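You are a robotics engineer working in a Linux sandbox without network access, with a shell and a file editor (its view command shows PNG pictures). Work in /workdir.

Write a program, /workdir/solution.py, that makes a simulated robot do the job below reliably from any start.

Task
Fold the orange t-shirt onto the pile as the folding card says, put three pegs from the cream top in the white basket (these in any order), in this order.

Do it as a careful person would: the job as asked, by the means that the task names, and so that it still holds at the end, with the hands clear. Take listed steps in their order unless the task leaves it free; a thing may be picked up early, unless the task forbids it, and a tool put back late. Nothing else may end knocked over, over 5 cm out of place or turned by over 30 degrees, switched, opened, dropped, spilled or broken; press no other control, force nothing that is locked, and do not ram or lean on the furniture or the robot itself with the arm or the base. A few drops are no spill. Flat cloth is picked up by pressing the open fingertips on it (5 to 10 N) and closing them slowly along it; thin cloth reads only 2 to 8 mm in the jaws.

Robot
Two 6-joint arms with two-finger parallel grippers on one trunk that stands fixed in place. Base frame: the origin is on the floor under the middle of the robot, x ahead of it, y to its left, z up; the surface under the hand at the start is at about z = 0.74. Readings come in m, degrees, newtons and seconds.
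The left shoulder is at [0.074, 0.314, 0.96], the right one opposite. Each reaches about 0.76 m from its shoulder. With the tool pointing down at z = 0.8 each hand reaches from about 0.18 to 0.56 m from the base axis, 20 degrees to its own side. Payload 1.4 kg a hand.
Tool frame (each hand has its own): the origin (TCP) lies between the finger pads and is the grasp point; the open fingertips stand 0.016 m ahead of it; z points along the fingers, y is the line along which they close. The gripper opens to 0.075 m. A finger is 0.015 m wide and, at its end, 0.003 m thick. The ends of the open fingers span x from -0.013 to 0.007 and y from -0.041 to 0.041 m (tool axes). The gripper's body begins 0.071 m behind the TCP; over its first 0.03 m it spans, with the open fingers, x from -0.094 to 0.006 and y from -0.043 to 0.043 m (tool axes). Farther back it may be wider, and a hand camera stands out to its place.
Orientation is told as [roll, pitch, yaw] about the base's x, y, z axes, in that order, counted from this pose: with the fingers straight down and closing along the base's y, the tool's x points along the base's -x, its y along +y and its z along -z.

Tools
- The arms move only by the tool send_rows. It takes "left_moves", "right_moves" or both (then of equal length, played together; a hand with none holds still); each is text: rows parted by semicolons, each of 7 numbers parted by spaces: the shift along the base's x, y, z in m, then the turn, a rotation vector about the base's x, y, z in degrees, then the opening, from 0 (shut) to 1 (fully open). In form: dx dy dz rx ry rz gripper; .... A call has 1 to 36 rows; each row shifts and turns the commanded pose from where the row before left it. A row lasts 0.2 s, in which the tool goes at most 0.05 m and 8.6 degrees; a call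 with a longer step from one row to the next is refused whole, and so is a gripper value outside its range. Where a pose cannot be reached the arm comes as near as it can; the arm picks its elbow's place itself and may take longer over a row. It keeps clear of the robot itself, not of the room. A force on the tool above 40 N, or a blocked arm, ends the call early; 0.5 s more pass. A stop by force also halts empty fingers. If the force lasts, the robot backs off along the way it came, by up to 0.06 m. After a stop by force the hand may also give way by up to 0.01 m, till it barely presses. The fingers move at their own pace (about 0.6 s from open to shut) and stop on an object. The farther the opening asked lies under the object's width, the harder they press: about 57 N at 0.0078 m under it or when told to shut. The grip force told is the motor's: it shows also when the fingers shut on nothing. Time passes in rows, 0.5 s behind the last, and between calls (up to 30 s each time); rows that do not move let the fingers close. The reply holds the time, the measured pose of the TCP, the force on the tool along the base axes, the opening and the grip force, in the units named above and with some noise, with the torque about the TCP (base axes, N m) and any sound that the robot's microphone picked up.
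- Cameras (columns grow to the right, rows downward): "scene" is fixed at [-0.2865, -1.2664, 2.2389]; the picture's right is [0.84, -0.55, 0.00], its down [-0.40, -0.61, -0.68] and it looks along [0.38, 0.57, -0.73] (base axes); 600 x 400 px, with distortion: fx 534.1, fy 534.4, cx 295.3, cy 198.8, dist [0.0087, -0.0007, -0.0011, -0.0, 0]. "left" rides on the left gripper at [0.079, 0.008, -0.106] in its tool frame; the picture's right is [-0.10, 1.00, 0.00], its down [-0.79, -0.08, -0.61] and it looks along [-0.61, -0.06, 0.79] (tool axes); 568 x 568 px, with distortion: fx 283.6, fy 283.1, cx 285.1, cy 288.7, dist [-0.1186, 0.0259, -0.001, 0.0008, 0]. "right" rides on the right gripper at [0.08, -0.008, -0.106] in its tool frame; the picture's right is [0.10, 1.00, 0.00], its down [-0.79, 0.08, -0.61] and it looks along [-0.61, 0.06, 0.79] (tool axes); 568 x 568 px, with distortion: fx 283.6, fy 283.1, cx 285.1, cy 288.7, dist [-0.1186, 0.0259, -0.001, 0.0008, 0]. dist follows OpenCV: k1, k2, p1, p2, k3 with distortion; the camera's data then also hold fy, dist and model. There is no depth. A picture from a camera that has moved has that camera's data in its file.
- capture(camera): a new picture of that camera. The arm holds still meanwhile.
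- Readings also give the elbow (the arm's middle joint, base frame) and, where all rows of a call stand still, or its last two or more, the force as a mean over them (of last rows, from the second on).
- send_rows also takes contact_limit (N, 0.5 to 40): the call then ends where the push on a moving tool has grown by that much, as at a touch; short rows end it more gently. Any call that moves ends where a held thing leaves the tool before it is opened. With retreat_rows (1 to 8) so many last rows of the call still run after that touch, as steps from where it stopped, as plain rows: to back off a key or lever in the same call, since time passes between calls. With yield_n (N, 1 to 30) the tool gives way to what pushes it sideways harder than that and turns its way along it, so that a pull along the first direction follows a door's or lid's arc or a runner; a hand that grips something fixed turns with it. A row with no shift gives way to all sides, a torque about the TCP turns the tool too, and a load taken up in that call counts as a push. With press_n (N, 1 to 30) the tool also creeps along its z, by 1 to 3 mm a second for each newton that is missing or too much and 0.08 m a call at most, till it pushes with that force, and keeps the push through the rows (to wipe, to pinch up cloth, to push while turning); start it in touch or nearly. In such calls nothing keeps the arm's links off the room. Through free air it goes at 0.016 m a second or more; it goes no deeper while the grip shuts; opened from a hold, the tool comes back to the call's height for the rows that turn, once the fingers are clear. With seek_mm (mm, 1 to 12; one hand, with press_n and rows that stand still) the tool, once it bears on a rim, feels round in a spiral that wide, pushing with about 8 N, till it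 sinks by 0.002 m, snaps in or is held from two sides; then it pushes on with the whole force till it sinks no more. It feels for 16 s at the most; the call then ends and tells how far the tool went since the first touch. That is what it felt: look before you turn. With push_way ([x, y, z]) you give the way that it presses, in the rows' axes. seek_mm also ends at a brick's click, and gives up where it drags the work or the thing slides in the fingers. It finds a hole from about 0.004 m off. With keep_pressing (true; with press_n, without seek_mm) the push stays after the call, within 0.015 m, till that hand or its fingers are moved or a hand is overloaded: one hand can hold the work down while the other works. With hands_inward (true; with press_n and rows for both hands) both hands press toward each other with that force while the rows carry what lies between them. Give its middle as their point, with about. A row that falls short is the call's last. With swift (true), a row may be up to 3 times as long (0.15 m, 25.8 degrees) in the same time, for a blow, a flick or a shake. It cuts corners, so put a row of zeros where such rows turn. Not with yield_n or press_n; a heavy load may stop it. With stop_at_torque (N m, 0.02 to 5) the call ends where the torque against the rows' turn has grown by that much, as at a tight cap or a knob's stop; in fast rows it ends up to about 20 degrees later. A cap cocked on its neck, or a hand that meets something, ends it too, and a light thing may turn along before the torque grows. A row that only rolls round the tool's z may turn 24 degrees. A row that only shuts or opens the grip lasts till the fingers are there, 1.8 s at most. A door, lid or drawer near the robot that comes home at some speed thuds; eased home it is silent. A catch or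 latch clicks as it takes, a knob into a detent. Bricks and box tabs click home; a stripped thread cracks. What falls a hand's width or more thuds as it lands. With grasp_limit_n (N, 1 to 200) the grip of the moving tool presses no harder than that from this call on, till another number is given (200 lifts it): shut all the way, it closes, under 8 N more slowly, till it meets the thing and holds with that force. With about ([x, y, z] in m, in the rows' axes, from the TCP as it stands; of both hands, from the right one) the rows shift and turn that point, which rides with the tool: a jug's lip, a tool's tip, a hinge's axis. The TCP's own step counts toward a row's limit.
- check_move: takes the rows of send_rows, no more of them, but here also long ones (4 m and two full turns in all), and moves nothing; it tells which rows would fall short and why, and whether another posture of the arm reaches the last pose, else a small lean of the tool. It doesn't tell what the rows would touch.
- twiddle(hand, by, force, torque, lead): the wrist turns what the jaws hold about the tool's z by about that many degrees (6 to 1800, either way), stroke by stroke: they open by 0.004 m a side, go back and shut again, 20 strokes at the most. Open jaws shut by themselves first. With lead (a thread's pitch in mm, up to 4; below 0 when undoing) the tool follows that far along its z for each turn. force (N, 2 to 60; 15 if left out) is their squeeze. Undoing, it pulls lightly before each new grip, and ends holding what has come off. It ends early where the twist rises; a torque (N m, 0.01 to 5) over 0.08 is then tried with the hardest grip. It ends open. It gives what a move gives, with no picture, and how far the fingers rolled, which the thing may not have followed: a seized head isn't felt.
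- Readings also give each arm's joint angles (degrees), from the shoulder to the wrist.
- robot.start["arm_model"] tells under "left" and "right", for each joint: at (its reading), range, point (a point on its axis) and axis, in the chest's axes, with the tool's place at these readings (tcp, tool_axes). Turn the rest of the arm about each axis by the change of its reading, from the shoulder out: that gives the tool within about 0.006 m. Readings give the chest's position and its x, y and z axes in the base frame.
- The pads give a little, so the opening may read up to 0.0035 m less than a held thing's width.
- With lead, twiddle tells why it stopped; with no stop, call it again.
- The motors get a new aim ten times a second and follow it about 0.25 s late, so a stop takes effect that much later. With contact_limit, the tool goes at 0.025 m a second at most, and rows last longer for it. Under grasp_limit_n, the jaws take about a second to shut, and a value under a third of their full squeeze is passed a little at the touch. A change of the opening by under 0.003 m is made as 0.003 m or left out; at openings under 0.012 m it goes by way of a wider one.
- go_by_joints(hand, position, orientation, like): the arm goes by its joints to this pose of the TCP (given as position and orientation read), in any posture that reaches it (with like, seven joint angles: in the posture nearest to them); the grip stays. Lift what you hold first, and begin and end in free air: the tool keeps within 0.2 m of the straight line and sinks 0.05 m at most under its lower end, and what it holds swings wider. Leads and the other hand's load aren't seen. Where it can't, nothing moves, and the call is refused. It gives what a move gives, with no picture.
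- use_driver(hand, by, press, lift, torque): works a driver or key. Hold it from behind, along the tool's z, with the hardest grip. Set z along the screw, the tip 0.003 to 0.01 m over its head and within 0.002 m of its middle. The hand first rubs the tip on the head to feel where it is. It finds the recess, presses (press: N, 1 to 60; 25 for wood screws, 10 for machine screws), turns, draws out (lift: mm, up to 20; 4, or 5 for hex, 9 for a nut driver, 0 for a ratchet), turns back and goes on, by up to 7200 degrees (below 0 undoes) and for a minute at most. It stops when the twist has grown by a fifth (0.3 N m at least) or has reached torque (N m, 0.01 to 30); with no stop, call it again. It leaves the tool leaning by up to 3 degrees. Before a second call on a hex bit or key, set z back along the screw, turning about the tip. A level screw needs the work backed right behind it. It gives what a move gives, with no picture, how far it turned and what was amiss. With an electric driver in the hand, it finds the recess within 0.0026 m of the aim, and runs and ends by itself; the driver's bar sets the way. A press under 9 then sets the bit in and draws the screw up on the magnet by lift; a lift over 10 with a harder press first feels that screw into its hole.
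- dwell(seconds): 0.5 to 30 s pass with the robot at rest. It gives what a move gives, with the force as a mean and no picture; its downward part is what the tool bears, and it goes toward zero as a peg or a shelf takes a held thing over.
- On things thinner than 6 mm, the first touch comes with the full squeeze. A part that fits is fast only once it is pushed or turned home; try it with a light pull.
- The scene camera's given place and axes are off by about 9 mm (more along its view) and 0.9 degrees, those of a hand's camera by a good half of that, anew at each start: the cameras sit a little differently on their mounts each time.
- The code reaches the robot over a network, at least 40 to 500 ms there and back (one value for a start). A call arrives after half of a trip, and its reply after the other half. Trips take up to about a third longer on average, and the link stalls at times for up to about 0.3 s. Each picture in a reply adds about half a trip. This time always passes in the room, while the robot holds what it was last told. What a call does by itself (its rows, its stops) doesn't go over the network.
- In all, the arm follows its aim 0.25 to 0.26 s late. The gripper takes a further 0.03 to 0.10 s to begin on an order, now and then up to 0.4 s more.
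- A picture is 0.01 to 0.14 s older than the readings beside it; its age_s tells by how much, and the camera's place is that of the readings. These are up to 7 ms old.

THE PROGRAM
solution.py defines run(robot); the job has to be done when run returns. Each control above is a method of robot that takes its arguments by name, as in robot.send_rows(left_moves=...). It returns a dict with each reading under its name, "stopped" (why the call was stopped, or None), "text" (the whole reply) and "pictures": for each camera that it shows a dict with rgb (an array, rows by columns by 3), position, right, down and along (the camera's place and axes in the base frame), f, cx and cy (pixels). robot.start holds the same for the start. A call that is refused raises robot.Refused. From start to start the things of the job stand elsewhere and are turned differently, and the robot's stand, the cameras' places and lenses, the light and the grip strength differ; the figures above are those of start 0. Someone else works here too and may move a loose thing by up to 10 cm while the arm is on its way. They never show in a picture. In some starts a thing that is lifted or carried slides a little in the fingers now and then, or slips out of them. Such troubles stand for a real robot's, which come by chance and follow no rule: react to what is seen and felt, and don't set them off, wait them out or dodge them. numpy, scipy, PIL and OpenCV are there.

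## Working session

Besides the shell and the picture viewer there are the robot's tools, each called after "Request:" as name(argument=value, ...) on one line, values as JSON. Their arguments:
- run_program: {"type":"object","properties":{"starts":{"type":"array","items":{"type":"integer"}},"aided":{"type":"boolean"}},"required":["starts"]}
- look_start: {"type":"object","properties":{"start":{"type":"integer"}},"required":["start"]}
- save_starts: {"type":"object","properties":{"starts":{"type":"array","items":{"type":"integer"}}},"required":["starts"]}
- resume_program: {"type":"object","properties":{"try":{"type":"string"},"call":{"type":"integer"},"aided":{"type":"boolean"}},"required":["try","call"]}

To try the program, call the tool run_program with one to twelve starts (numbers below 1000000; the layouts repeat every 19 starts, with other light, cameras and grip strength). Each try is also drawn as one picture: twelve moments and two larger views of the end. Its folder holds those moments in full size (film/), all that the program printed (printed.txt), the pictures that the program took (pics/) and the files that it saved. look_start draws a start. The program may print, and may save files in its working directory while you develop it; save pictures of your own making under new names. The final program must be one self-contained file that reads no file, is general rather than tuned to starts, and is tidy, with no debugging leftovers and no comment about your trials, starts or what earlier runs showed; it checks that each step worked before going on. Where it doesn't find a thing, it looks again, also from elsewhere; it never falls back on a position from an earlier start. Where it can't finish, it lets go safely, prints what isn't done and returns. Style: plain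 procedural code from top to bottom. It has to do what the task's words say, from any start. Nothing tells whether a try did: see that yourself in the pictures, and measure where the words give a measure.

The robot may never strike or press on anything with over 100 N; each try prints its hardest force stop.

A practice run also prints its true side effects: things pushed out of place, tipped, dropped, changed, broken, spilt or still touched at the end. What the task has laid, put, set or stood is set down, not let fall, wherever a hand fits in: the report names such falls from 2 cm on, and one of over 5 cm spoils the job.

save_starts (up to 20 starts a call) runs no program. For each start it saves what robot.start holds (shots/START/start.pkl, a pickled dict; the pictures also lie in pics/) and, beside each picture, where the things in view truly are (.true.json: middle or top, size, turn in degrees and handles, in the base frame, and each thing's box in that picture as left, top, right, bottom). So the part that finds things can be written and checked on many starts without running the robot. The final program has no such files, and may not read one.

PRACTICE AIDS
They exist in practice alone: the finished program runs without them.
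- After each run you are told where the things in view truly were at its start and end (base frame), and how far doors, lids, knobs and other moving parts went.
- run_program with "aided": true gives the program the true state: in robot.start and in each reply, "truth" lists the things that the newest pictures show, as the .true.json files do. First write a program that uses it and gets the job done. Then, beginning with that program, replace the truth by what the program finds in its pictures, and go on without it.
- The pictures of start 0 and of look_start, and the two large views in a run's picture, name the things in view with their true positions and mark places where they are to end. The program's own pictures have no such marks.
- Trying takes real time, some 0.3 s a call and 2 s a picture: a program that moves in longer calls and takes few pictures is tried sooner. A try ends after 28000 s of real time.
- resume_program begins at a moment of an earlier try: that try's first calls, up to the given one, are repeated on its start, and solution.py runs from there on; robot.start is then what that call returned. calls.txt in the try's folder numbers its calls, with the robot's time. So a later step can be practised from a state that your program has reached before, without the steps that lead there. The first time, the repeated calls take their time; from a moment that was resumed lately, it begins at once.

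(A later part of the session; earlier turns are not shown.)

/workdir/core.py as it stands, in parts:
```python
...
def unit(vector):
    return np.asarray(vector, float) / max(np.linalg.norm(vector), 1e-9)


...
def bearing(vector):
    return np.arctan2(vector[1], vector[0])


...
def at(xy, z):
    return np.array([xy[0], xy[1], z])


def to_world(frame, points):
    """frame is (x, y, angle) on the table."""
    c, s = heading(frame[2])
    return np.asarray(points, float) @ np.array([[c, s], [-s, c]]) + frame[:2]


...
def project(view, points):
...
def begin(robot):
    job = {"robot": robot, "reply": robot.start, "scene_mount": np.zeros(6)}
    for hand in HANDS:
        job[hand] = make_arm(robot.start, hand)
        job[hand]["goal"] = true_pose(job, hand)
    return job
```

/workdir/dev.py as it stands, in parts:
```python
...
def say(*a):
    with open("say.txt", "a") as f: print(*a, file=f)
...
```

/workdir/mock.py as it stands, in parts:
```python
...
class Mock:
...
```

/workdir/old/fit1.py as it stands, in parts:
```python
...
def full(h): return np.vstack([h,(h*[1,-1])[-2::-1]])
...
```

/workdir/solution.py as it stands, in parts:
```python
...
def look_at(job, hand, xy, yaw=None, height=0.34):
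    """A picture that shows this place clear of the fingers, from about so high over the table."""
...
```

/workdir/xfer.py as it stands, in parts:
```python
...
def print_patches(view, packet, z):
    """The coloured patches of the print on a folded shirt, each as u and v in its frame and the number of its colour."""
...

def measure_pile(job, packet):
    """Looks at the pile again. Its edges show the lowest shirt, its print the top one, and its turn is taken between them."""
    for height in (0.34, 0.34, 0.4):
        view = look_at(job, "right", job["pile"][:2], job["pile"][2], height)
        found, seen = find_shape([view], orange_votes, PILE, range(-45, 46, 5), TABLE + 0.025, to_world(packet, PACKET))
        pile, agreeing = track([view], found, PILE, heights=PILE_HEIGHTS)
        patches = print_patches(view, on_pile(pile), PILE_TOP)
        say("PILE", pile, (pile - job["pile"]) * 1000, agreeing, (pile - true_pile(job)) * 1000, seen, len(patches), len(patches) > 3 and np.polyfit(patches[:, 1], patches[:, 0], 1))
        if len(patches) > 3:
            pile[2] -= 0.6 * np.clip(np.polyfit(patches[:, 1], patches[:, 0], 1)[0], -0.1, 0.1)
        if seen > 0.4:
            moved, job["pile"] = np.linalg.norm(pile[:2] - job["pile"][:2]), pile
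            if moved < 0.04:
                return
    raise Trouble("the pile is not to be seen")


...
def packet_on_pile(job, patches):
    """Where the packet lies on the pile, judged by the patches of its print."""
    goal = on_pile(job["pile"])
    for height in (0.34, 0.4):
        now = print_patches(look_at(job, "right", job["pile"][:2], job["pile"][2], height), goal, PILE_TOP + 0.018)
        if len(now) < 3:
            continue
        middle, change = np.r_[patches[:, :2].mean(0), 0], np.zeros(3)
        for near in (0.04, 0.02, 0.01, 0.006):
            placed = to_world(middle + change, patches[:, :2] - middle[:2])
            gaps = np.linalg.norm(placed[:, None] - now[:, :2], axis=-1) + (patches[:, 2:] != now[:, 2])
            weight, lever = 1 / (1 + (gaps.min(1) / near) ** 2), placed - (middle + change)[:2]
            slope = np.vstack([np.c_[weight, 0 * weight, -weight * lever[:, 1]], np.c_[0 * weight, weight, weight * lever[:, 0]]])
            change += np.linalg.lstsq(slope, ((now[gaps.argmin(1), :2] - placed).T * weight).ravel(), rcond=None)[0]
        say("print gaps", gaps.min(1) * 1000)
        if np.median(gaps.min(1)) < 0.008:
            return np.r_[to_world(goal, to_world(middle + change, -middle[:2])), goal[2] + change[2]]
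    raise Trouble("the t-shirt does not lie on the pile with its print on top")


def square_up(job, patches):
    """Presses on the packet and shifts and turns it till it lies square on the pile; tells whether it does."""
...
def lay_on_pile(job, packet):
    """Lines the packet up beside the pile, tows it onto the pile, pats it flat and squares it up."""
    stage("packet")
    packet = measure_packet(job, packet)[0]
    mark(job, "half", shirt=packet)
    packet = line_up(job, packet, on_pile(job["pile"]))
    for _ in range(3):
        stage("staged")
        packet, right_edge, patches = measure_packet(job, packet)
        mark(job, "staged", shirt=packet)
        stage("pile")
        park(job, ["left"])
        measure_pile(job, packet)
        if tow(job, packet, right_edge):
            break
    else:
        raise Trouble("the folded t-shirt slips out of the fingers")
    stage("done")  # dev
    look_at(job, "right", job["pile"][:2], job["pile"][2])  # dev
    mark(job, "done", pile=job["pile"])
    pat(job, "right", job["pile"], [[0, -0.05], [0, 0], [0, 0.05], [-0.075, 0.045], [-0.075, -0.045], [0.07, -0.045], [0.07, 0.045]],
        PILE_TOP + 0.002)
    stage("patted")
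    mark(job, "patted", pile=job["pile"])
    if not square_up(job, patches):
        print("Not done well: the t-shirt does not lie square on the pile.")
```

```bash
cd /workdir && cat pp.py fin.py tw.py ctop.py mock.py build.sh
```

```text
import pickle,glob,importlib.util,os,re
from core import *
np.set_printoptions(precision=0,suppress=True,linewidth=200)
spec=importlib.util.spec_from_file_location('sol','solution.py'); M=importlib.util.module_from_spec(spec); spec.loader.exec_module(M)
M.say=lambda *a:print('    ',*[np.round(x) if isinstance(x,np.ndarray) else x for x in a])
for run in sorted(glob.glob('runs/019_*')+glob.glob('runs/020_*')):
    S=pickle.load(open(run+'/shots.pkl','rb'))
    try: f=pickle.load(open(run+'/mark_staged.pkl','rb'))[2]['shirt']; pile=pickle.load(open(run+'/mark_done.pkl','rb'))[2]['pile']
    except FileNotFoundError: continue
    P=np.vstack([M.print_patches(v,f,.76) for t,v in S if t=='staged'])
    pp=M.print_patches([v for t,v in S if t=='pile'][0],M.on_pile(pile),.782)
    M.look_at=lambda *a:[v for t,v in S if t=='patted'][-1]
    print(run[5:],len(P),'pile',len(pp),np.round(-1000*np.polyfit(pp[:,1],pp[:,0],1)[0]),pp[:,:2].mean(0)*1000)
    try:
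        k=M.packet_on_pile({'pile':pile},P); g=M.on_pile(pile); print('      ->',(to_frame(g,to_world(k,M.PACKET_MIDDLE))-M.PACKET_MIDDLE)*1000,round((k[2]-g[2])*1000))
    except M.Trouble as e: print(e)
# fin.py runs... : true end state of the shirt in the top pile shirt's frame (mm)
import pickle,sys,numpy as np
from core import *
np.set_printoptions(precision=0,suppress=True,linewidth=200)
for run in sys.argv[1:]:
    L=pickle.load(open(run+'/log.pkl','rb')); A=[t for _,_,c in L for t in c.get('truth',[]) if 'centre' in t]
    P=[t for t in A if t['name']=='folded orange t-shirt' and t['centre'][2]>.76]; S=[t for t in A if t['name']=='orange t-shirt'][-1]
    if not P: print(run,'no pile'); continue
    f=np.r_[P[-1]['centre'][:2],np.radians(P[-1]['yaw']+90)]; F=lambda p:np.round(1000*to_frame(f,np.array(p))).astype(int).tolist()
    if len(sys.argv)==2: print(S)
    C=np.array(F(S['corners'])); C=C[np.argsort(np.arctan2(C[:,1],C[:,0]))]
    print(run[-9:],'centre',F(S['centre']),'neck',F(S['neck']),'corners(nr,fr,fl,nl)',C.tolist(),'top',round(1000*(S['top_z']-.782)),'low',round(1000*(min(c[2] for c in S['corners']+S['own_corners'])-.782)),'pile moved',np.round(1000*(np.array(P[-1]['centre'][:2])-P[0]['centre'][:2])),P[-1]['yaw']-P[0]['yaw'])
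# tw.py runs : true packet at the staged mark (my frame), pinch spot, and final angle
import pickle,sys,re,numpy as np
from core import *
np.set_printoptions(precision=0,suppress=True,linewidth=200)
def tframe(T):
    c = np.array(T['own_corners'])[:, :2]; o = (c[0] + c[1]) / 2; u = (c[2] + c[3]) / 2 - o
    v = (c[0] - c[1]) + (c[3] - c[2]); u2 = np.array([v[1], -v[0]]); u = u2 * np.sign(u2 @ u)
    return np.r_[o, bearing(u)]
for run in sys.argv[1:]:
    L=pickle.load(open(run+'/log.pkl','rb'))
    try: n,st,ex=pickle.load(open(run+'/mark_staged.pkl','rb'))
    except FileNotFoundError: continue
    shirt=lambda k:[t for a,b,c in L[:k+1] for t in c.get('truth',[]) if t['name']=='orange t-shirt' and 'centre' in t][-1]
    mine=lambda p:to_world(st['first'],to_frame(st['true0'],np.array(p)))
    S=shirt(n); f=ex['shirt']; F=lambda p:np.round(1000*to_frame(f,mine(p))).astype(int)
    def srt(C): m=C.mean(0); return C[np.argsort(np.arctan2(C[:,1]-m[1],C[:,0]-m[0]))]
    ang=lambda C:(np.arctan2((C[1]-C[0]+C[2]-C[3])[1],(C[1]-C[0]+C[2]-C[3])[0]), np.arctan2(-(C[3]-C[0])[0],(C[3]-C[0])[1]))
    C=srt(F(S['corners'])); 
    k=max(i for i,(a,b,c) in enumerate(L[:pickle.load(open(run+'/mark_done.pkl','rb'))[0]]) if 'grasp_limit_n' in b)
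    arm=st['right']; tcp,ax=true_forward(arm,read_joints(L[k][2],'right'))[:2]; tip=tcp+TIP*ax[:,2]
    A=[t for _,_,c in L for t in c.get('truth',[]) if 'centre' in t]; P=[t for t in A if t['name']=='folded orange t-shirt' and t['centre'][2]>.76][-1]
    pf=np.r_[P['centre'][:2],np.radians(P['yaw']+90)]; E=srt(1000*to_frame(pf,np.array(shirt(len(L))['corners'])))
    print(run[5:8],run.split('start')[-1],'COM',F(S['centre']),'neck',F(S['neck']),'corners',C.tolist(),'ang',np.array(ang(C))*1000,'tip',1000*to_frame(f,tip),'lean %.2f'%(ax[:2,2]@heading(f[2])),'bend %.2f'%wrap(f[2]-pf[2]),'dist %.2f'%np.linalg.norm(f[:2]-to_world(pf,[-.112,0])),'final',np.array(ang(E))*1000)
# ctop.py out cols cell tags runs... : top view centred on the truth of the shirt, for each single view with the tag (tag[:cam[:idx]])
import sys,pickle,os
from core import *
out,nc,cell=sys.argv[1],int(sys.argv[2]),float(sys.argv[3]);T=[]; H=float(os.environ.get('H',.16))
for run in sys.argv[5:]:
    S=pickle.load(open(run+'/shots.pkl','rb'))
    for sp in sys.argv[4].split(','):
        tag,cam,i=(sp.split(':')+['',''])[:3]
        V=[v for t,v in S if t==tag and v['name']!='scene' and (not cam or v['name']==cam)]
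        if len(V)<=int(i or 0): T.append(np.zeros((len(np.arange(-H,H,cell)),)*2+(3,),np.uint8)); continue
        v=V[int(i or 0)]; Z=.80 if tag in('done','patted','fixed') else .77 if tag=='pile' else .755
        m={'done':'done','patted':'done','fixed':'done','pile':'done','packet':'half'}.get(tag,tag)
        try:
            _,_,ex=pickle.load(open(f'{run}/mark_{m}.pkl','rb'))
            f=ex['pile'] if 'pile' in ex else np.r_[to_world(ex['shirt'],[.11,0]),ex['shirt'][2]]
        except FileNotFoundError: f=np.array([.4,0,0])
        G=grid(f,(-H,H),(-H,H),cell); im=np.ascontiguousarray(sample(v,v['rgb'],G,Z)[::-1,::-1])
        n=im.shape[0]; cv2.rectangle(im,(int(n/2-.0945/cell),int(n/2-.1145/cell)),(int(n/2+.0945/cell),int(n/2+.1145/cell)),(0,255,255),1)
        cv2.putText(im,run.split('start')[-1]+' '+tag,(3,13),0,0.45,(0,255,255),1); T.append(im)
while len(T)%nc: T.append(T[0]*0)
cv2.imwrite(out,np.vstack([np.hstack(T[i:i+nc]) for i in range(0,len(T),nc)])[:,:,::-1])
# kinematic mock: python3 mock.py startnumber...  (runs solution.py in /tmp/mock_startN)
import sys,os,pickle,copy,importlib.util,shutil
import core as C
from core import *
from lay import things,tframe
class Refused(Exception): pass
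class Mock:
    Refused=Refused
    def __init__(s,n):
        s.start=pickle.load(open(f'/workdir/shots/{n%19}/start.pkl','rb')); os.chdir('/workdir'); s.things=things(n%19)
        s.arm={h:make_arm(s.start,h) for h in HANDS}; s.pose={h:read_pose(s.start,h) for h in HANDS}; s.grip={h:1. for h in HANDS}; s.t=0
        s.cam={h:(s.pose[h][1].T@(np.array(p['position'])-s.pose[h][0]), s.pose[h][1].T@np.array([p['right'],p['down'],p['along']]).T) for h in HANDS for p in [s.start['pictures'][h]]}
        s.shirt=[tframe(t) for t in s.things if 'own_corners' in t][0]
        P=[t for t in s.things if 'folded' in t['name'] and t['centre'][2]>.76]
        if not P:
            x,y,a={1:(.443,-.593,-16),2:(.45,-.68,0),5:(.45,-.62,0)}[n%19]; P=[dict(name='folded orange t-shirt',centre=[x,y,.771],size=[.189,.229,.021],yaw=a-90)]; s.things+=P
        s.pile=np.r_[P[0]['centre'][:2],np.radians(P[0]['yaw']+90)]
        if not any(t['name']=='white basket' for t in s.things):
            x,y,a={1:(.684,.414,77),2:(.717,.04,-107),5:(.76,.244,2),9:(.714,.191,-161),10:(.737,.261,-5),12:(.774,.462,83)}[n%19]; s.things+=[dict(name='white basket',centre=[x,y,.765],size=[.195,.215,.05],yaw=a)]
        fr=lambda t:np.r_[t['centre'][:2],np.radians(t['yaw'])]; s.width=.006
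        s.basket=[fr(t) for t in s.things if t['name']=='white basket'][0]; s.pegs=[fr(t) for t in s.things if t['name']=='peg']; s.trays=[(fr(t),np.array(t['size'][:2])/2) for t in s.things if 'tray' in t['name']]
        while len(s.pegs)<3: s.pegs.append(np.array([.27,-.64,1.])); print('made up a peg')
        s.q={h:read_joints(s.start,h) for h in HANDS}; s.start['truth']=s.things
    def ik(s,h,pose):
        a=s.arm[h]; q,room=inverse(a,pose[0]+TIP*pose[1][:,2],pose[1]); q[3]-=WRIST_SAG*np.sin(np.sum((q-SQUARE_ARM)[1:4])); return q,room
    def reply(s,text=''):
        r={'t':round(s.t,1),'stopped':None,'text':text,'pictures':{}}
        for h in HANDS:
            q=np.zeros(7); q[JOINTS]=np.degrees(s.q[h]); p,a=forward(s.arm[h],s.q[h])[:2]
            r.update({h+'_position':list(np.round(p,4)),h+'_orientation':list(Rotation.from_matrix(a@DOWN).as_euler('xyz',degrees=True)),h+'_force':[0,0,max(0,(CLOTH-(p+TIP*a[:,2])[2])/(0.0062*np.linalg.norm(p[:2]-s.arm[h]['base'])))],h+'_width':max(s.width,s.grip[h]*.075),h+'_gripper_force':50,h+'_joint angles':list(q)})
        return r
    def send_rows(s,**kw):
        text=''
        for h in HANDS:
            if h+'_moves' not in kw: continue
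            rows=np.array([[float(x) for x in r.split()] for r in kw[h+'_moves'].split(';')]); assert len(rows)<=36
            for i,r in enumerate(rows):
                assert np.linalg.norm(r[:3])<=.05 and np.linalg.norm(r[3:6])<=8.6 and 0<=r[6]<=1,r
                s.pose[h]=(s.pose[h][0]+r[:3],turn(np.radians(r[3:6]))@s.pose[h][1]); s.grip[h]=r[6]
                q,room=s.ik(h,s.pose[h]); s.q[h]=q
                if room<-0.005: text+=f'\n{h} out of reach row {i} room {room:.3f} q {np.degrees(q).round()}'
        s.t+=.2*len(rows)+.5
        if text: print('  REACH',round(s.t,1),text.split('\n')[1])
        return s.reply(text)
    def capture(s,camera):
        p=dict(s.start['pictures'][camera])
        if camera in HANDS:
            t,a=forward(s.arm[camera],s.q[camera])[:2]; A=a@s.cam[camera][1]; p.update(position=t+a@s.cam[camera][0],right=A[:,0],down=A[:,1],along=A[:,2])
            t,a=true_forward(s.arm[camera],s.q[camera])[:2]; v=dict(p,place=t+a@s.cam[camera][0],axes=a@s.cam[camera][1])
            im=np.full((568,568,3),(170,165,150),np.uint8)
            P=to_world(s.shirt,np.vstack([np.linspace(a,b,20) for a,b in zip(OUTLINE,np.roll(OUTLINE,-1,0))])); px=project(v,np.c_[P,np.full(len(P),CLOTH)])
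            if (px[:,0]>-999).sum()>2: cv2.fillPoly(im,[np.round(px[px[:,0]>-999]*8).astype(np.int32)],(200,120,20),shift=3)
            p['rgb']=im
        return {'pictures':{camera:p},'text':'','stopped':None}
for n in map(int,sys.argv[1:]):
    m=Mock(n); d=f'/tmp/mock_start{n}'; shutil.rmtree(d,ignore_errors=True); os.makedirs(d); os.chdir(d)
    spec=importlib.util.spec_from_file_location('sol','/workdir/solution.py'); M=importlib.util.module_from_spec(spec); spec.loader.exec_module(M)
    if hasattr(M,'mock_patch'): M.mock_patch(m)
    worst={}
    def note(k,v):
        k=(M.STAGE[0],k); worst[k]=min(worst.get(k,9),v)
    def bones(arm,tip,axes):
        tcp,tool,P,D=true_forward(arm,inverse(arm,tip,axes)[0]); chain=[P[2],P[3],tcp-0.166*tool[:,2],tcp-0.08*tool[:,2]]
        return np.vstack([np.linspace(a,b,6) for a,b in zip(chain,chain[1:])]+[tcp+tool@[0.06,0,-0.106],tcp+tool@[-0.06,0,-0.09]])
    BODY=np.vstack([HAND_CORNERS,[[0.1,0,-0.09],[0.079,0.025,-0.09],[0.079,-0.025,-0.09]]])
    def spy(job,paths,_play=M.play,**k):
        for i in range(len(next(iter(paths.values())))):
            P={h:paths[h][i][:2] if h in paths else job[h]['goal'] for h in HANDS}
            a,b=(bones(job[h],*P[h]) for h in HANDS); note('arms',np.linalg.norm(a[:,None]-b,axis=-1).min()-0.135)
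            for h in paths:
                pts=P[h][0]+(BODY-[0,0,TIP])@P[h][1].T; note('table',pts[:,2].min()-TABLE-.01); note('room',inverse(job[h],*P[h])[1]-0.02); note('body',body_gap(job,h,*P[h])+.013)
                for t in m.things:
                    if t['name'] in('white basket','folding card','folded orange t-shirt'):
                        g=np.c_[np.abs(to_frame(np.r_[t['centre'][:2],np.radians(t['yaw'])],pts))-np.array(t['size'][:2])/2,pts[:,2]-t['centre'][2]-t['size'][2]/2]
                        note(t['name'][:8],g.max(1).min())
        return _play(job,paths,**k)
    M.play=spy
    if os.environ.get('PEGS'): M.BASE['cloth']=False
    import time; t0=time.time(); M.run(m); print('start',n,'t',round(m.t,1),'cpu',round(time.time()-t0),{f'{a}.{b}':round(v*1000) for (a,b),v in worst.items() if v<0.004},'SHORT',m.short)
    os.system("grep -hE '^('\"${G:-zzz}\"'|Trouble|TROUBLE|.*Error)' say.txt | cut -c1-170")
cat core.py consts.py cloth.py see.py fold.py half.py xfer.py pegs.py ${1:-exp.py} dev.py > solution.py
```

```bash
cd /workdir && cat > /tmp/vv.py <<'E'
import pickle,sys,cv2,numpy as np
T=[]
for run in sys.argv[3:]:
    S=pickle.load(open(run+'/shots.pkl','rb'))
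    for tag in sys.argv[2].split(','):
        V=[v for t,v in S if t==tag]
        im=np.ascontiguousarray(V[-1]['rgb']) if V else np.zeros((568,568,3),np.uint8)
        im=cv2.resize(im,(400,400),interpolation=cv2.INTER_AREA); cv2.putText(im,run.split('start')[-1]+' '+tag,(3,13),0,0.45,(0,255,255),1); T.append(im)
nc=4
while len(T)%nc: T.append(T[0]*0)
cv2.imwrite(sys.argv[1],np.vstack([np.hstack(T[i:i+nc]) for i in range(0,len(T),nc)])[:,:,::-1])
E
cp /tmp/vv.py vv.py; python3 vv.py v/a.png pile,patted runs/020_start20 runs/020_start29 runs/020_start31 runs/020_start42; ls runs | tail -8
```

```text
019_start40
019_start60
020_start20
020_start24
020_start26
020_start29
020_start31
020_start42
```

View /workdir/v/a.png

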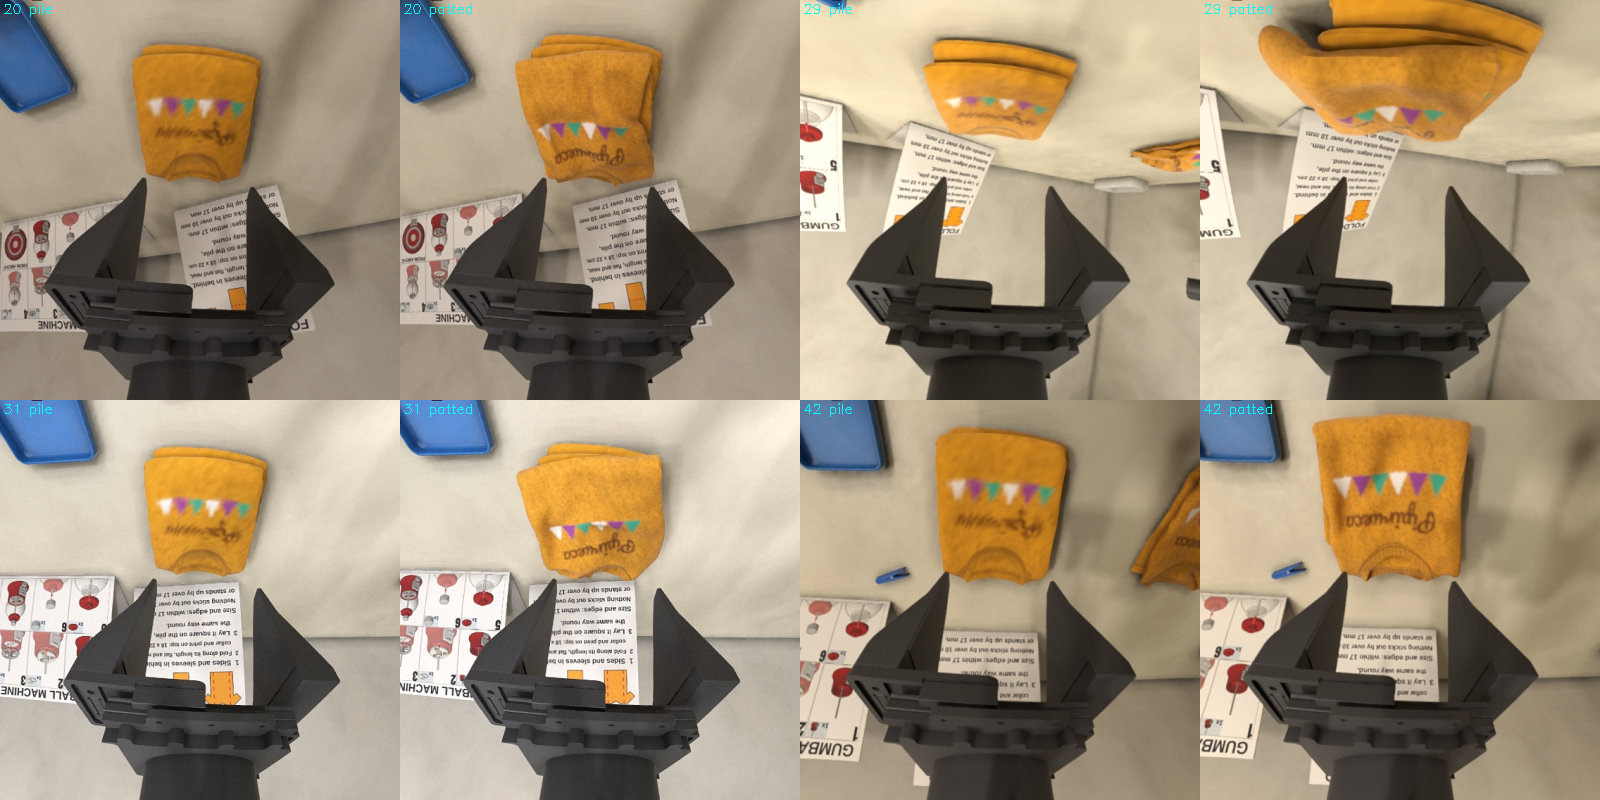

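```bash
cd /workdir && cat > /tmp/lk.py <<'E'
import sys,os,pickle,importlib.util
sys.path.insert(0,'/workdir'); os.chdir('/workdir')
sys.argv=sys.argv[:1]
import mock
from core import *
spec=importlib.util.spec_from_file_location('sol','/workdir/solution.py'); M=importlib.util.module_from_spec(spec); spec.loader.exec_module(M)
M.say=lambda *a:None
for n in range(19):
    m=mock.Mock(n); job=M.begin(m); out=[]
    for yaw in (m.pile[2],None):
        v=M.look_at(job,'right',m.pile[:2],yaw)
        d=at(m.pile,.79)-v['place']; px=project(v,np.c_[to_world(m.pile,M.PILE),np.full(4,.79)])
        out+=['obl %2.0f dist %.2f rows %3.0f..%3.0f cols %3.0f..%3.0f'%(np.degrees(np.arccos(-unit(d)[2])),np.linalg.norm(d),px[:,1].min(),px[:,1].max(),px[:,0].min(),px[:,0].max())]
    print(n,m.pile.round(2),'far %.2f'%np.linalg.norm(m.pile[:2]-job['right']['base']),'bearing %.2f'%bearing(m.pile[:2]-job['right']['base']),*out,sep=' | ')
E
python3 /tmp/lk.py
```

```text
0 | [ 0.4  -0.5  -0.03] | far 0.39 | bearing -0.54 | obl 20 dist 0.30 rows  16..266 cols 184..420 | obl 19 dist 0.30 rows -21..277 cols 142..403
1 | [ 0.44 -0.59 -0.28] | far 0.48 | bearing -0.65 | obl 30 dist 0.33 rows  54..261 cols 183..401 | obl 30 dist 0.34 rows  23..257 cols 155..376
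2 | [ 0.45 -0.68  0.  ] | far 0.54 | bearing -0.77 | obl 46 dist 0.35 rows  77..248 cols 188..412 | obl 38 dist 0.35 rows  24..255 cols 156..399
3 | [ 0.38 -0.39  0.17] | far 0.33 | bearing -0.27 | obl 14 dist 0.30 rows   6..268 cols 176..415 | obl 14 dist 0.30 rows  -7..288 cols 138..395
4 | [ 0.4  -0.38  0.  ] | far 0.35 | bearing -0.24 | obl 15 dist 0.30 rows  24..278 cols 187..415 | obl 14 dist 0.30 rows  16..280 cols 157..383
5 | [ 0.45 -0.62  0.  ] | far 0.50 | bearing -0.69 | obl 35 dist 0.35 rows  58..251 cols 193..406 | obl 32 dist 0.35 rows  13..259 cols 153..397
6 | [ 0.47 -0.46 -0.35] | far 0.44 | bearing -0.37 | obl 22 dist 0.31 rows  22..262 cols 173..409 | obl 22 dist 0.31 rows  26..262 cols 175..411
7 | [ 0.56 -0.58  0.17] | far 0.57 | bearing -0.52 | obl 46 dist 0.34 rows  77..248 cols 187..411 | obl 40 dist 0.35 rows  29..253 cols 154..394
8 | [ 0.38 -0.35  0.24] | far 0.32 | bearing -0.14 | obl 14 dist 0.30 rows   2..269 cols 181..418 | obl 14 dist 0.30 rows  -5..284 cols 140..390
9 | [ 0.43 -0.65 -0.09] | far 0.51 | bearing -0.75 | obl 35 dist 0.35 rows  67..253 cols 178..390 | obl 32 dist 0.35 rows  14..259 cols 153..395
10 | [ 0.47 -0.61  0.45] | far 0.51 | bearing -0.65 | obl 65 dist 0.34 rows 104..218 cols 166..413 | obl 32 dist 0.35 rows  26..257 cols 168..417
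11 | [ 0.47 -0.31 -0.19] | far 0.41 | bearing -0.01 | obl 20 dist 0.31 rows  35..274 cols 182..412 | obl 20 dist 0.31 rows   7..281 cols 181..422
12 | [ 0.5  -0.55 -0.03] | far 0.50 | bearing -0.52 | obl 33 dist 0.34 rows  50..253 cols 190..408 | obl 33 dist 0.35 rows  23..257 cols 155..383
13 | [ 0.47 -0.55 -0.05] | far 0.48 | bearing -0.54 | obl 30 dist 0.33 rows  42..256 cols 188..411 | obl 30 dist 0.34 rows  14..261 cols 152..386
14 | [ 0.56 -0.6   0.24] | far 0.58 | bearing -0.55 | obl 53 dist 0.35 rows  95..243 cols 186..411 | obl 39 dist 0.35 rows  13..244 cols 157..402
15 | [ 0.45 -0.63  0.17] | far 0.51 | bearing -0.70 | obl 43 dist 0.35 rows  72..249 cols 189..411 | obl 32 dist 0.35 rows   1..252 cols 157..408
16 | [ 0.48 -0.51 -0.38] | far 0.47 | bearing -0.45 | obl 27 dist 0.32 rows  36..257 cols 174..403 | obl 27 dist 0.32 rows  49..256 cols 172..401
17 | [ 0.5  -0.53 -0.24] | far 0.49 | bearing -0.48 | obl 30 dist 0.33 rows  43..254 cols 177..402 | obl 30 dist 0.34 rows  39..253 cols 163..377
18 | [ 0.45 -0.58  0.02] | far 0.48 | bearing -0.61 | obl 30 dist 0.33 rows  43..257 cols 190..412 | obl 30 dist 0.34 rows   8..263 cols 150..396
```

```bash
cd /workdir && python3 - <<'E'
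s=open('xfer.py').read()
s=s.replace('''def measure_pile(job, packet):''','''def look_at_pile(job, height=0.34):
    out = bearing(job["pile"][:2] - job["right"]["base"])
    return look_at(job, "right", job["pile"][:2], out + np.clip(job["pile"][2] - out, -0.35, 0.35), height)


def measure_pile(job, packet):''')
s=s.replace('''view = look_at(job, "right", job["pile"][:2], job["pile"][2], height)''','view = look_at_pile(job, height)')
s=s.replace('''print_patches(look_at(job, "right", job["pile"][:2], job["pile"][2], height), goal''','print_patches(look_at_pile(job, height), goal')
s=s.replace('''look_at(job, "right", job["pile"][:2], job["pile"][2])  # dev''','look_at_pile(job)  # dev')
s=s.replace("np.median(gaps.min(1)) < 0.008","np.median(gaps.min(1)) < 0.015")
s=s.replace('''    if not square_up(job, patches):
        print("Not done well: the t-shirt does not lie square on the pile.")
''','''    try:
        if not square_up(job, patches):
            print("Not done well: the t-shirt does not lie square on the pile.")
    except Trouble as trouble:
        say("TROUBLE", trouble)
''')
open('xfer.py','w').write(s)
E
sh build.sh; G='SQUARE' python3 mock.py 7 10 14 2>&1 | cut -c1-250
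```

```text
SQUARE 10 [10.  0.] 0.0 true 0 pile [-4.9689 11.956  20.4226]
SQUARE 10 [10.  0.] 0.0 true 0 pile [-4.9689 11.956  20.4226]
SQUARE 10 [10.  0.] 0.0 true 0 pile [-4.9689 11.956  20.4226]
SQUARE 10 [10.  0.] 0.0 true 0 pile [-4.9689 11.956  20.4226]
SQUARE 10 [10. -0.] 0.0 true 0 pile [-8.206  11.8884 16.5569]
SQUARE 10 [10. -0.] 0.0 true 0 pile [-8.206  11.8884 16.5569]
SQUARE 10 [10. -0.] 0.0 true 0 pile [-8.206  11.8884 16.5569]
SQUARE 10 [10. -0.] 0.0 true 0 pile [-8.206  11.8884 16.5569]
SQUARE 10 [10. -0.] 0.0 true 0 pile [-7.6226  8.7061 16.0855]
SQUARE 10 [10. -0.] 0.0 true 0 pile [-7.6226  8.7061 16.0855]
SQUARE 10 [10. -0.] 0.0 true 0 pile [-7.6226  8.7061 16.0855]
SQUARE 10 [10. -0.] 0.0 true 0 pile [-7.6226  8.7061 16.0855]
start 7 t 275.9 cpu 15 {'turned.arms': -37, 'packet.arms': -24, 'staged.arms': -12} SHORT {('done', 'pat', 'right'): 45}
start 10 t 290.3 cpu 13 {'turned.arms': -39, 'packet.arms': -28, 'staged.arms': -23, 'pegs.table': -3} SHORT {('near', 'fold_over', 'left'): 6}
start 14 t 274.6 cpu 12 {'far.white ba': 3, 'turned.arms': -39, 'packet.arms': -31, 'staged.arms': -20} SHORT {('done', 'pat', 'right'): 45}
```

Request:
run_program(starts=[43,45,48,51,54,47], aided=true)

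```text
start 43: the program ran to its end; ended at 520 s after 336 calls; force stops 0; side effects: none; picture: runs/021_start43/film.png
truly, at the start (base frame, m): orange t-shirt middle [0.465, -0.242, 0.742], its own corners (two of the hem, then the upper outer ends) [[0.309, -0.002, 0.742], [0.642, -0.018, 0.742], [0.711, -0.368, 0.743], [0.207, -0.344, 0.743]], the middle of its top edge [0.455, -0.444, 0.742], 100% lying open; peg middle [0.44, 0.153, 0.746], turned 57.0 degrees; white basket top [0.76, 0.244, 0.744], turned 2.0 degrees; peg middle [0.249, -0.604, 0.746], turned 11.0 degrees; peg middle [0.431, 0.439, 0.746], turned 162.0 degrees
truly, at the end (base frame, m): orange t-shirt middle [0.439, -0.577, 0.785], its own corners (two of the hem, then the upper outer ends) [[0.445, -0.469, 0.756], [0.465, -0.481, 0.749], [0.495, -0.565, 0.796], [0.477, -0.543, 0.791]], the middle of its top edge [0.549, -0.581, 0.784], 32% lying open; peg middle [0.44, 0.153, 0.746], turned 57.0 degrees; white basket top [0.76, 0.244, 0.744], turned 2.0 degrees; peg middle [0.249, -0.604, 0.746], turned 11.0 degrees; peg middle [0.431, 0.439, 0.746], turned 162.0 degrees; folded orange t-shirt middle [0.455, -0.615, 0.771], turned -76.0 degrees; folded orange t-shirt middle [0.454, -0.606, 0.75], turned -79.0 degrees; white basket middle [0.76, 0.244, 0.765], turned 2.0 degrees
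Trying again: the fingers missed a peg
Trying again: the fingers missed a peg
Trying again: the fingers missed a peg
Trying again: the fingers missed a peg
Trying again: the fingers missed a peg
Trying again: the fingers missed a peg
Trying again: the fingers missed a peg
1749, in run
    _run(Spy(robot))
    ~~~~^^^^^^^^^^^^
  File "solution.py", line 1682, in run
    gather_pegs(job)
    ~~~~~~~~~~~^^^^^
  File "solution.py", line 1661, in gather_pegs
    raise Trouble("not all three pegs are in the basket")
<run_path>.Trouble: not all three pegs are in the basket

start 45: the program ran to its end; ended at 387 s after 218 calls; force stops 0; side effects: none; picture: runs/021_start45/film.png
truly, at the start (base frame, m): orange t-shirt middle [0.564, -0.191, 0.742], its own corners (two of the hem, then the upper outer ends) [[0.444, 0.068, 0.742], [0.771, 0.005, 0.742], [0.79, -0.352, 0.743], [0.294, -0.256, 0.743]], the middle of its top edge [0.525, -0.39, 0.742], 100% lying open; peg middle [0.373, -0.571, 0.746], turned 114.0 degrees; white basket top [0.552, 0.199, 0.744], turned -75.0 degrees; peg middle [0.348, 0.297, 0.746], turned -174.0 degrees; peg middle [0.34, 0.18, 0.746], turned 50.0 degrees; folded orange t-shirt middle [0.556, -0.583, 0.771], turned -80.0 degrees; white basket middle [0.552, 0.199, 0.765], turned -75.0 degrees; folded orange t-shirt middle [0.555, -0.574, 0.75], turned -82.0 degrees; blue scrap tray middle [0.38, -0.81, 0.751], turned -90.0 degrees
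truly, at the end (base frame, m): orange t-shirt middle [0.563, -0.575, 0.794], its own corners (two of the hem, then the upper outer ends) [[0.623, -0.542, 0.791], [0.621, -0.579, 0.792], [0.611, -0.65, 0.804], [0.585, -0.519, 0.798]], the middle of its top edge [0.674, -0.567, 0.782], 27% lying open; peg middle [0.504, 0.211, 0.75], turned 166.0 degrees; white basket top [0.553, 0.202, 0.744], turned -76.0 degrees; peg middle [0.515, 0.159, 0.75], turned -20.0 degrees; peg middle [0.548, 0.24, 0.75], turned 173.0 degrees; white basket middle [0.553, 0.202, 0.765], turned -76.0 degrees; folded orange t-shirt middle [0.556, -0.584, 0.771], turned -80.0 degrees; folded orange t-shirt middle [0.556, -0.575, 0.75], turned -82.0 degrees

start 48: the program ran to its end; ended at 375 s after 201 calls; force stops 0; side effects: none; picture: runs/021_start48/film.png
truly, at the start (base frame, m): orange t-shirt middle [0.515, -0.229, 0.742], its own corners (two of the hem, then the upper outer ends) [[0.688, -0.456, 0.742], [0.355, -0.466, 0.742], [0.259, -0.122, 0.743], [0.764, -0.107, 0.743]], the middle of its top edge [0.509, -0.026, 0.742], 100% lying open; peg middle [0.279, -0.692, 0.746], turned 87.0 degrees; peg middle [0.364, 0.388, 0.746], turned 28.0 degrees; peg middle [0.338, 0.171, 0.746], turned 116.0 degrees
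truly, at the end (base frame, m): orange t-shirt middle [0.467, -0.618, 0.793], its own corners (two of the hem, then the upper outer ends) [[0.515, -0.549, 0.791], [0.541, -0.623, 0.795], [0.486, -0.581, 0.795], [0.488, -0.546, 0.794]], the middle of its top edge [0.569, -0.557, 0.783], 30% lying open; peg middle [0.711, 0.256, 0.75], turned -5.0 degrees; white basket top [0.734, 0.26, 0.744], turned -5.0 degrees; peg middle [0.689, 0.307, 0.75], turned -180.0 degrees; peg middle [0.689, 0.275, 0.751], turned -180.0 degrees; folded orange t-shirt middle [0.464, -0.606, 0.771], turned -62.0 degrees; folded orange t-shirt middle [0.46, -0.608, 0.75], turned -64.0 degrees

start 51: the program ran to its end; ended at 359 s after 217 calls; force stops 0; side effects: none; picture: runs/021_start51/film.png
truly, at the start (base frame, m): orange t-shirt middle [0.464, -0.129, 0.742], its own corners (two of the hem, then the upper outer ends) [[0.66, -0.336, 0.742], [0.33, -0.381, 0.742], [0.199, -0.048, 0.743], [0.699, 0.019, 0.743]], the middle of its top edge [0.437, 0.072, 0.742], 100% lying open; peg middle [0.236, 0.353, 0.746], turned 96.0 degrees; white basket top [0.479, 0.278, 0.744], turned -71.0 degrees; peg middle [0.292, -0.524, 0.746], turned -60.0 degrees; peg middle [0.579, 0.48, 0.746], turned -53.0 degrees; folded orange t-shirt middle [0.474, -0.546, 0.771], turned -93.0 degrees; folded orange t-shirt middle [0.473, -0.546, 0.75], turned -95.0 degrees; white basket middle [0.479, 0.278, 0.765], turned -71.0 degrees; blue scrap tray middle [0.28, -0.76, 0.751], turned -90.0 degrees
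truly, at the end (base frame, m): orange t-shirt middle [0.467, -0.548, 0.79], its own corners (two of the hem, then the upper outer ends) [[0.536, -0.534, 0.792], [0.529, -0.571, 0.791], [0.532, -0.6, 0.794], [0.445, -0.384, 0.741]], the middle of its top edge [0.584, -0.571, 0.783], 33% lying open; peg middle [0.44, 0.275, 0.75], turned -2.0 degrees; white basket top [0.479, 0.278, 0.744], turned -71.0 degrees; peg middle [0.476, 0.321, 0.75], turned 1.0 degrees; peg middle [0.448, 0.234, 0.75], turned -11.0 degrees; white basket middle [0.479, 0.278, 0.765], turned -71.0 degrees; folded orange t-shirt middle [0.474, -0.546, 0.771], turned -93.0 degrees; folded orange t-shirt middle [0.473, -0.546, 0.75], turned -95.0 degrees; blue scrap tray middle [0.28, -0.76, 0.751], turned -90.0 degrees

start 54: the program ran to its end; ended at 333 s after 201 calls; force stops 0; side effects: none; picture: runs/021_start54/film.png
truly, at the start (base frame, m): orange t-shirt middle [0.515, -0.142, 0.742], its own corners (two of the hem, then the upper outer ends) [[0.334, 0.079, 0.742], [0.666, 0.101, 0.742], [0.775, -0.24, 0.743], [0.271, -0.272, 0.743]], the middle of its top edge [0.529, -0.344, 0.742], 100% lying open; peg middle [0.42, 0.519, 0.746], turned -2.0 degrees; white basket top [0.48, 0.338, 0.744], turned -93.0 degrees; peg middle [0.647, 0.315, 0.746], turned -105.0 degrees; peg middle [0.275, -0.62, 0.746], turned 6.0 degrees; folded orange t-shirt middle [0.482, -0.506, 0.771], turned -112.0 degrees; folded orange t-shirt middle [0.48, -0.498, 0.75], turned -115.0 degrees; white basket middle [0.48, 0.338, 0.765], turned -93.0 degrees; blue scrap tray middle [0.33, -0.76, 0.751], turned -90.0 degrees
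truly, at the end (base frame, m): orange t-shirt middle [0.473, -0.505, 0.793], its own corners (two of the hem, then the upper outer ends) [[0.544, -0.494, 0.79], [0.521, -0.553, 0.794], [0.536, -0.51, 0.788], [0.496, -0.545, 0.802]], the middle of its top edge [0.57, -0.558, 0.783], 28% lying open; peg middle [0.475, 0.343, 0.75], turned 6.0 degrees; white basket top [0.48, 0.338, 0.744], turned -93.0 degrees; peg middle [0.474, 0.392, 0.75], turned 13.0 degrees; peg middle [0.509, 0.303, 0.75], turned -178.0 degrees; white basket middle [0.48, 0.338, 0.765], turned -93.0 degrees; folded orange t-shirt middle [0.482, -0.507, 0.771], turned -112.0 degrees; folded orange t-shirt middle [0.48, -0.498, 0.75], turned -115.0 degrees; blue scrap tray middle [0.33, -0.76, 0.751], turned -90.0 degrees

start 47: the program ran to its end; ended at 380 s after 220 calls; force stops 0; side effects: none; picture: runs/021_start47/film.png
truly, at the start (base frame, m): orange t-shirt middle [0.464, -0.291, 0.742], its own corners (two of the hem, then the upper outer ends) [[0.332, -0.038, 0.742], [0.662, -0.086, 0.742], [0.697, -0.441, 0.743], [0.198, -0.369, 0.743]], the middle of its top edge [0.435, -0.492, 0.742], 100% lying open; peg middle [0.325, 0.187, 0.746], turned 14.0 degrees; white basket top [0.714, 0.191, 0.744], turned -161.0 degrees; peg middle [0.361, 0.283, 0.746], turned -129.0 degrees; peg middle [0.268, -0.806, 0.746], turned -33.0 degrees; folded orange t-shirt middle [0.431, -0.646, 0.771], turned -95.0 degrees; folded orange t-shirt middle [0.429, -0.647, 0.75], turned -98.0 degrees; blue scrap tray middle [0.28, -0.91, 0.751], turned -90.0 degrees
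truly, at the end (base frame, m): orange t-shirt middle [0.435, -0.639, 0.792], its own corners (two of the hem, then the upper outer ends) [[0.506, -0.593, 0.791], [0.495, -0.703, 0.79], [0.475, -0.652, 0.786], [0.509, -0.582, 0.793]], the middle of its top edge [0.549, -0.66, 0.778], 30% lying open; peg middle [0.669, 0.181, 0.75], turned 169.0 degrees; white basket top [0.714, 0.193, 0.744], turned -161.0 degrees; peg middle [0.693, 0.229, 0.75], turned 19.0 degrees; peg middle [0.696, 0.138, 0.75], turned 13.0 degrees; folded orange t-shirt middle [0.43, -0.646, 0.771], turned -96.0 degrees; folded orange t-shirt middle [0.429, -0.647, 0.75], turned -98.0 degrees
```

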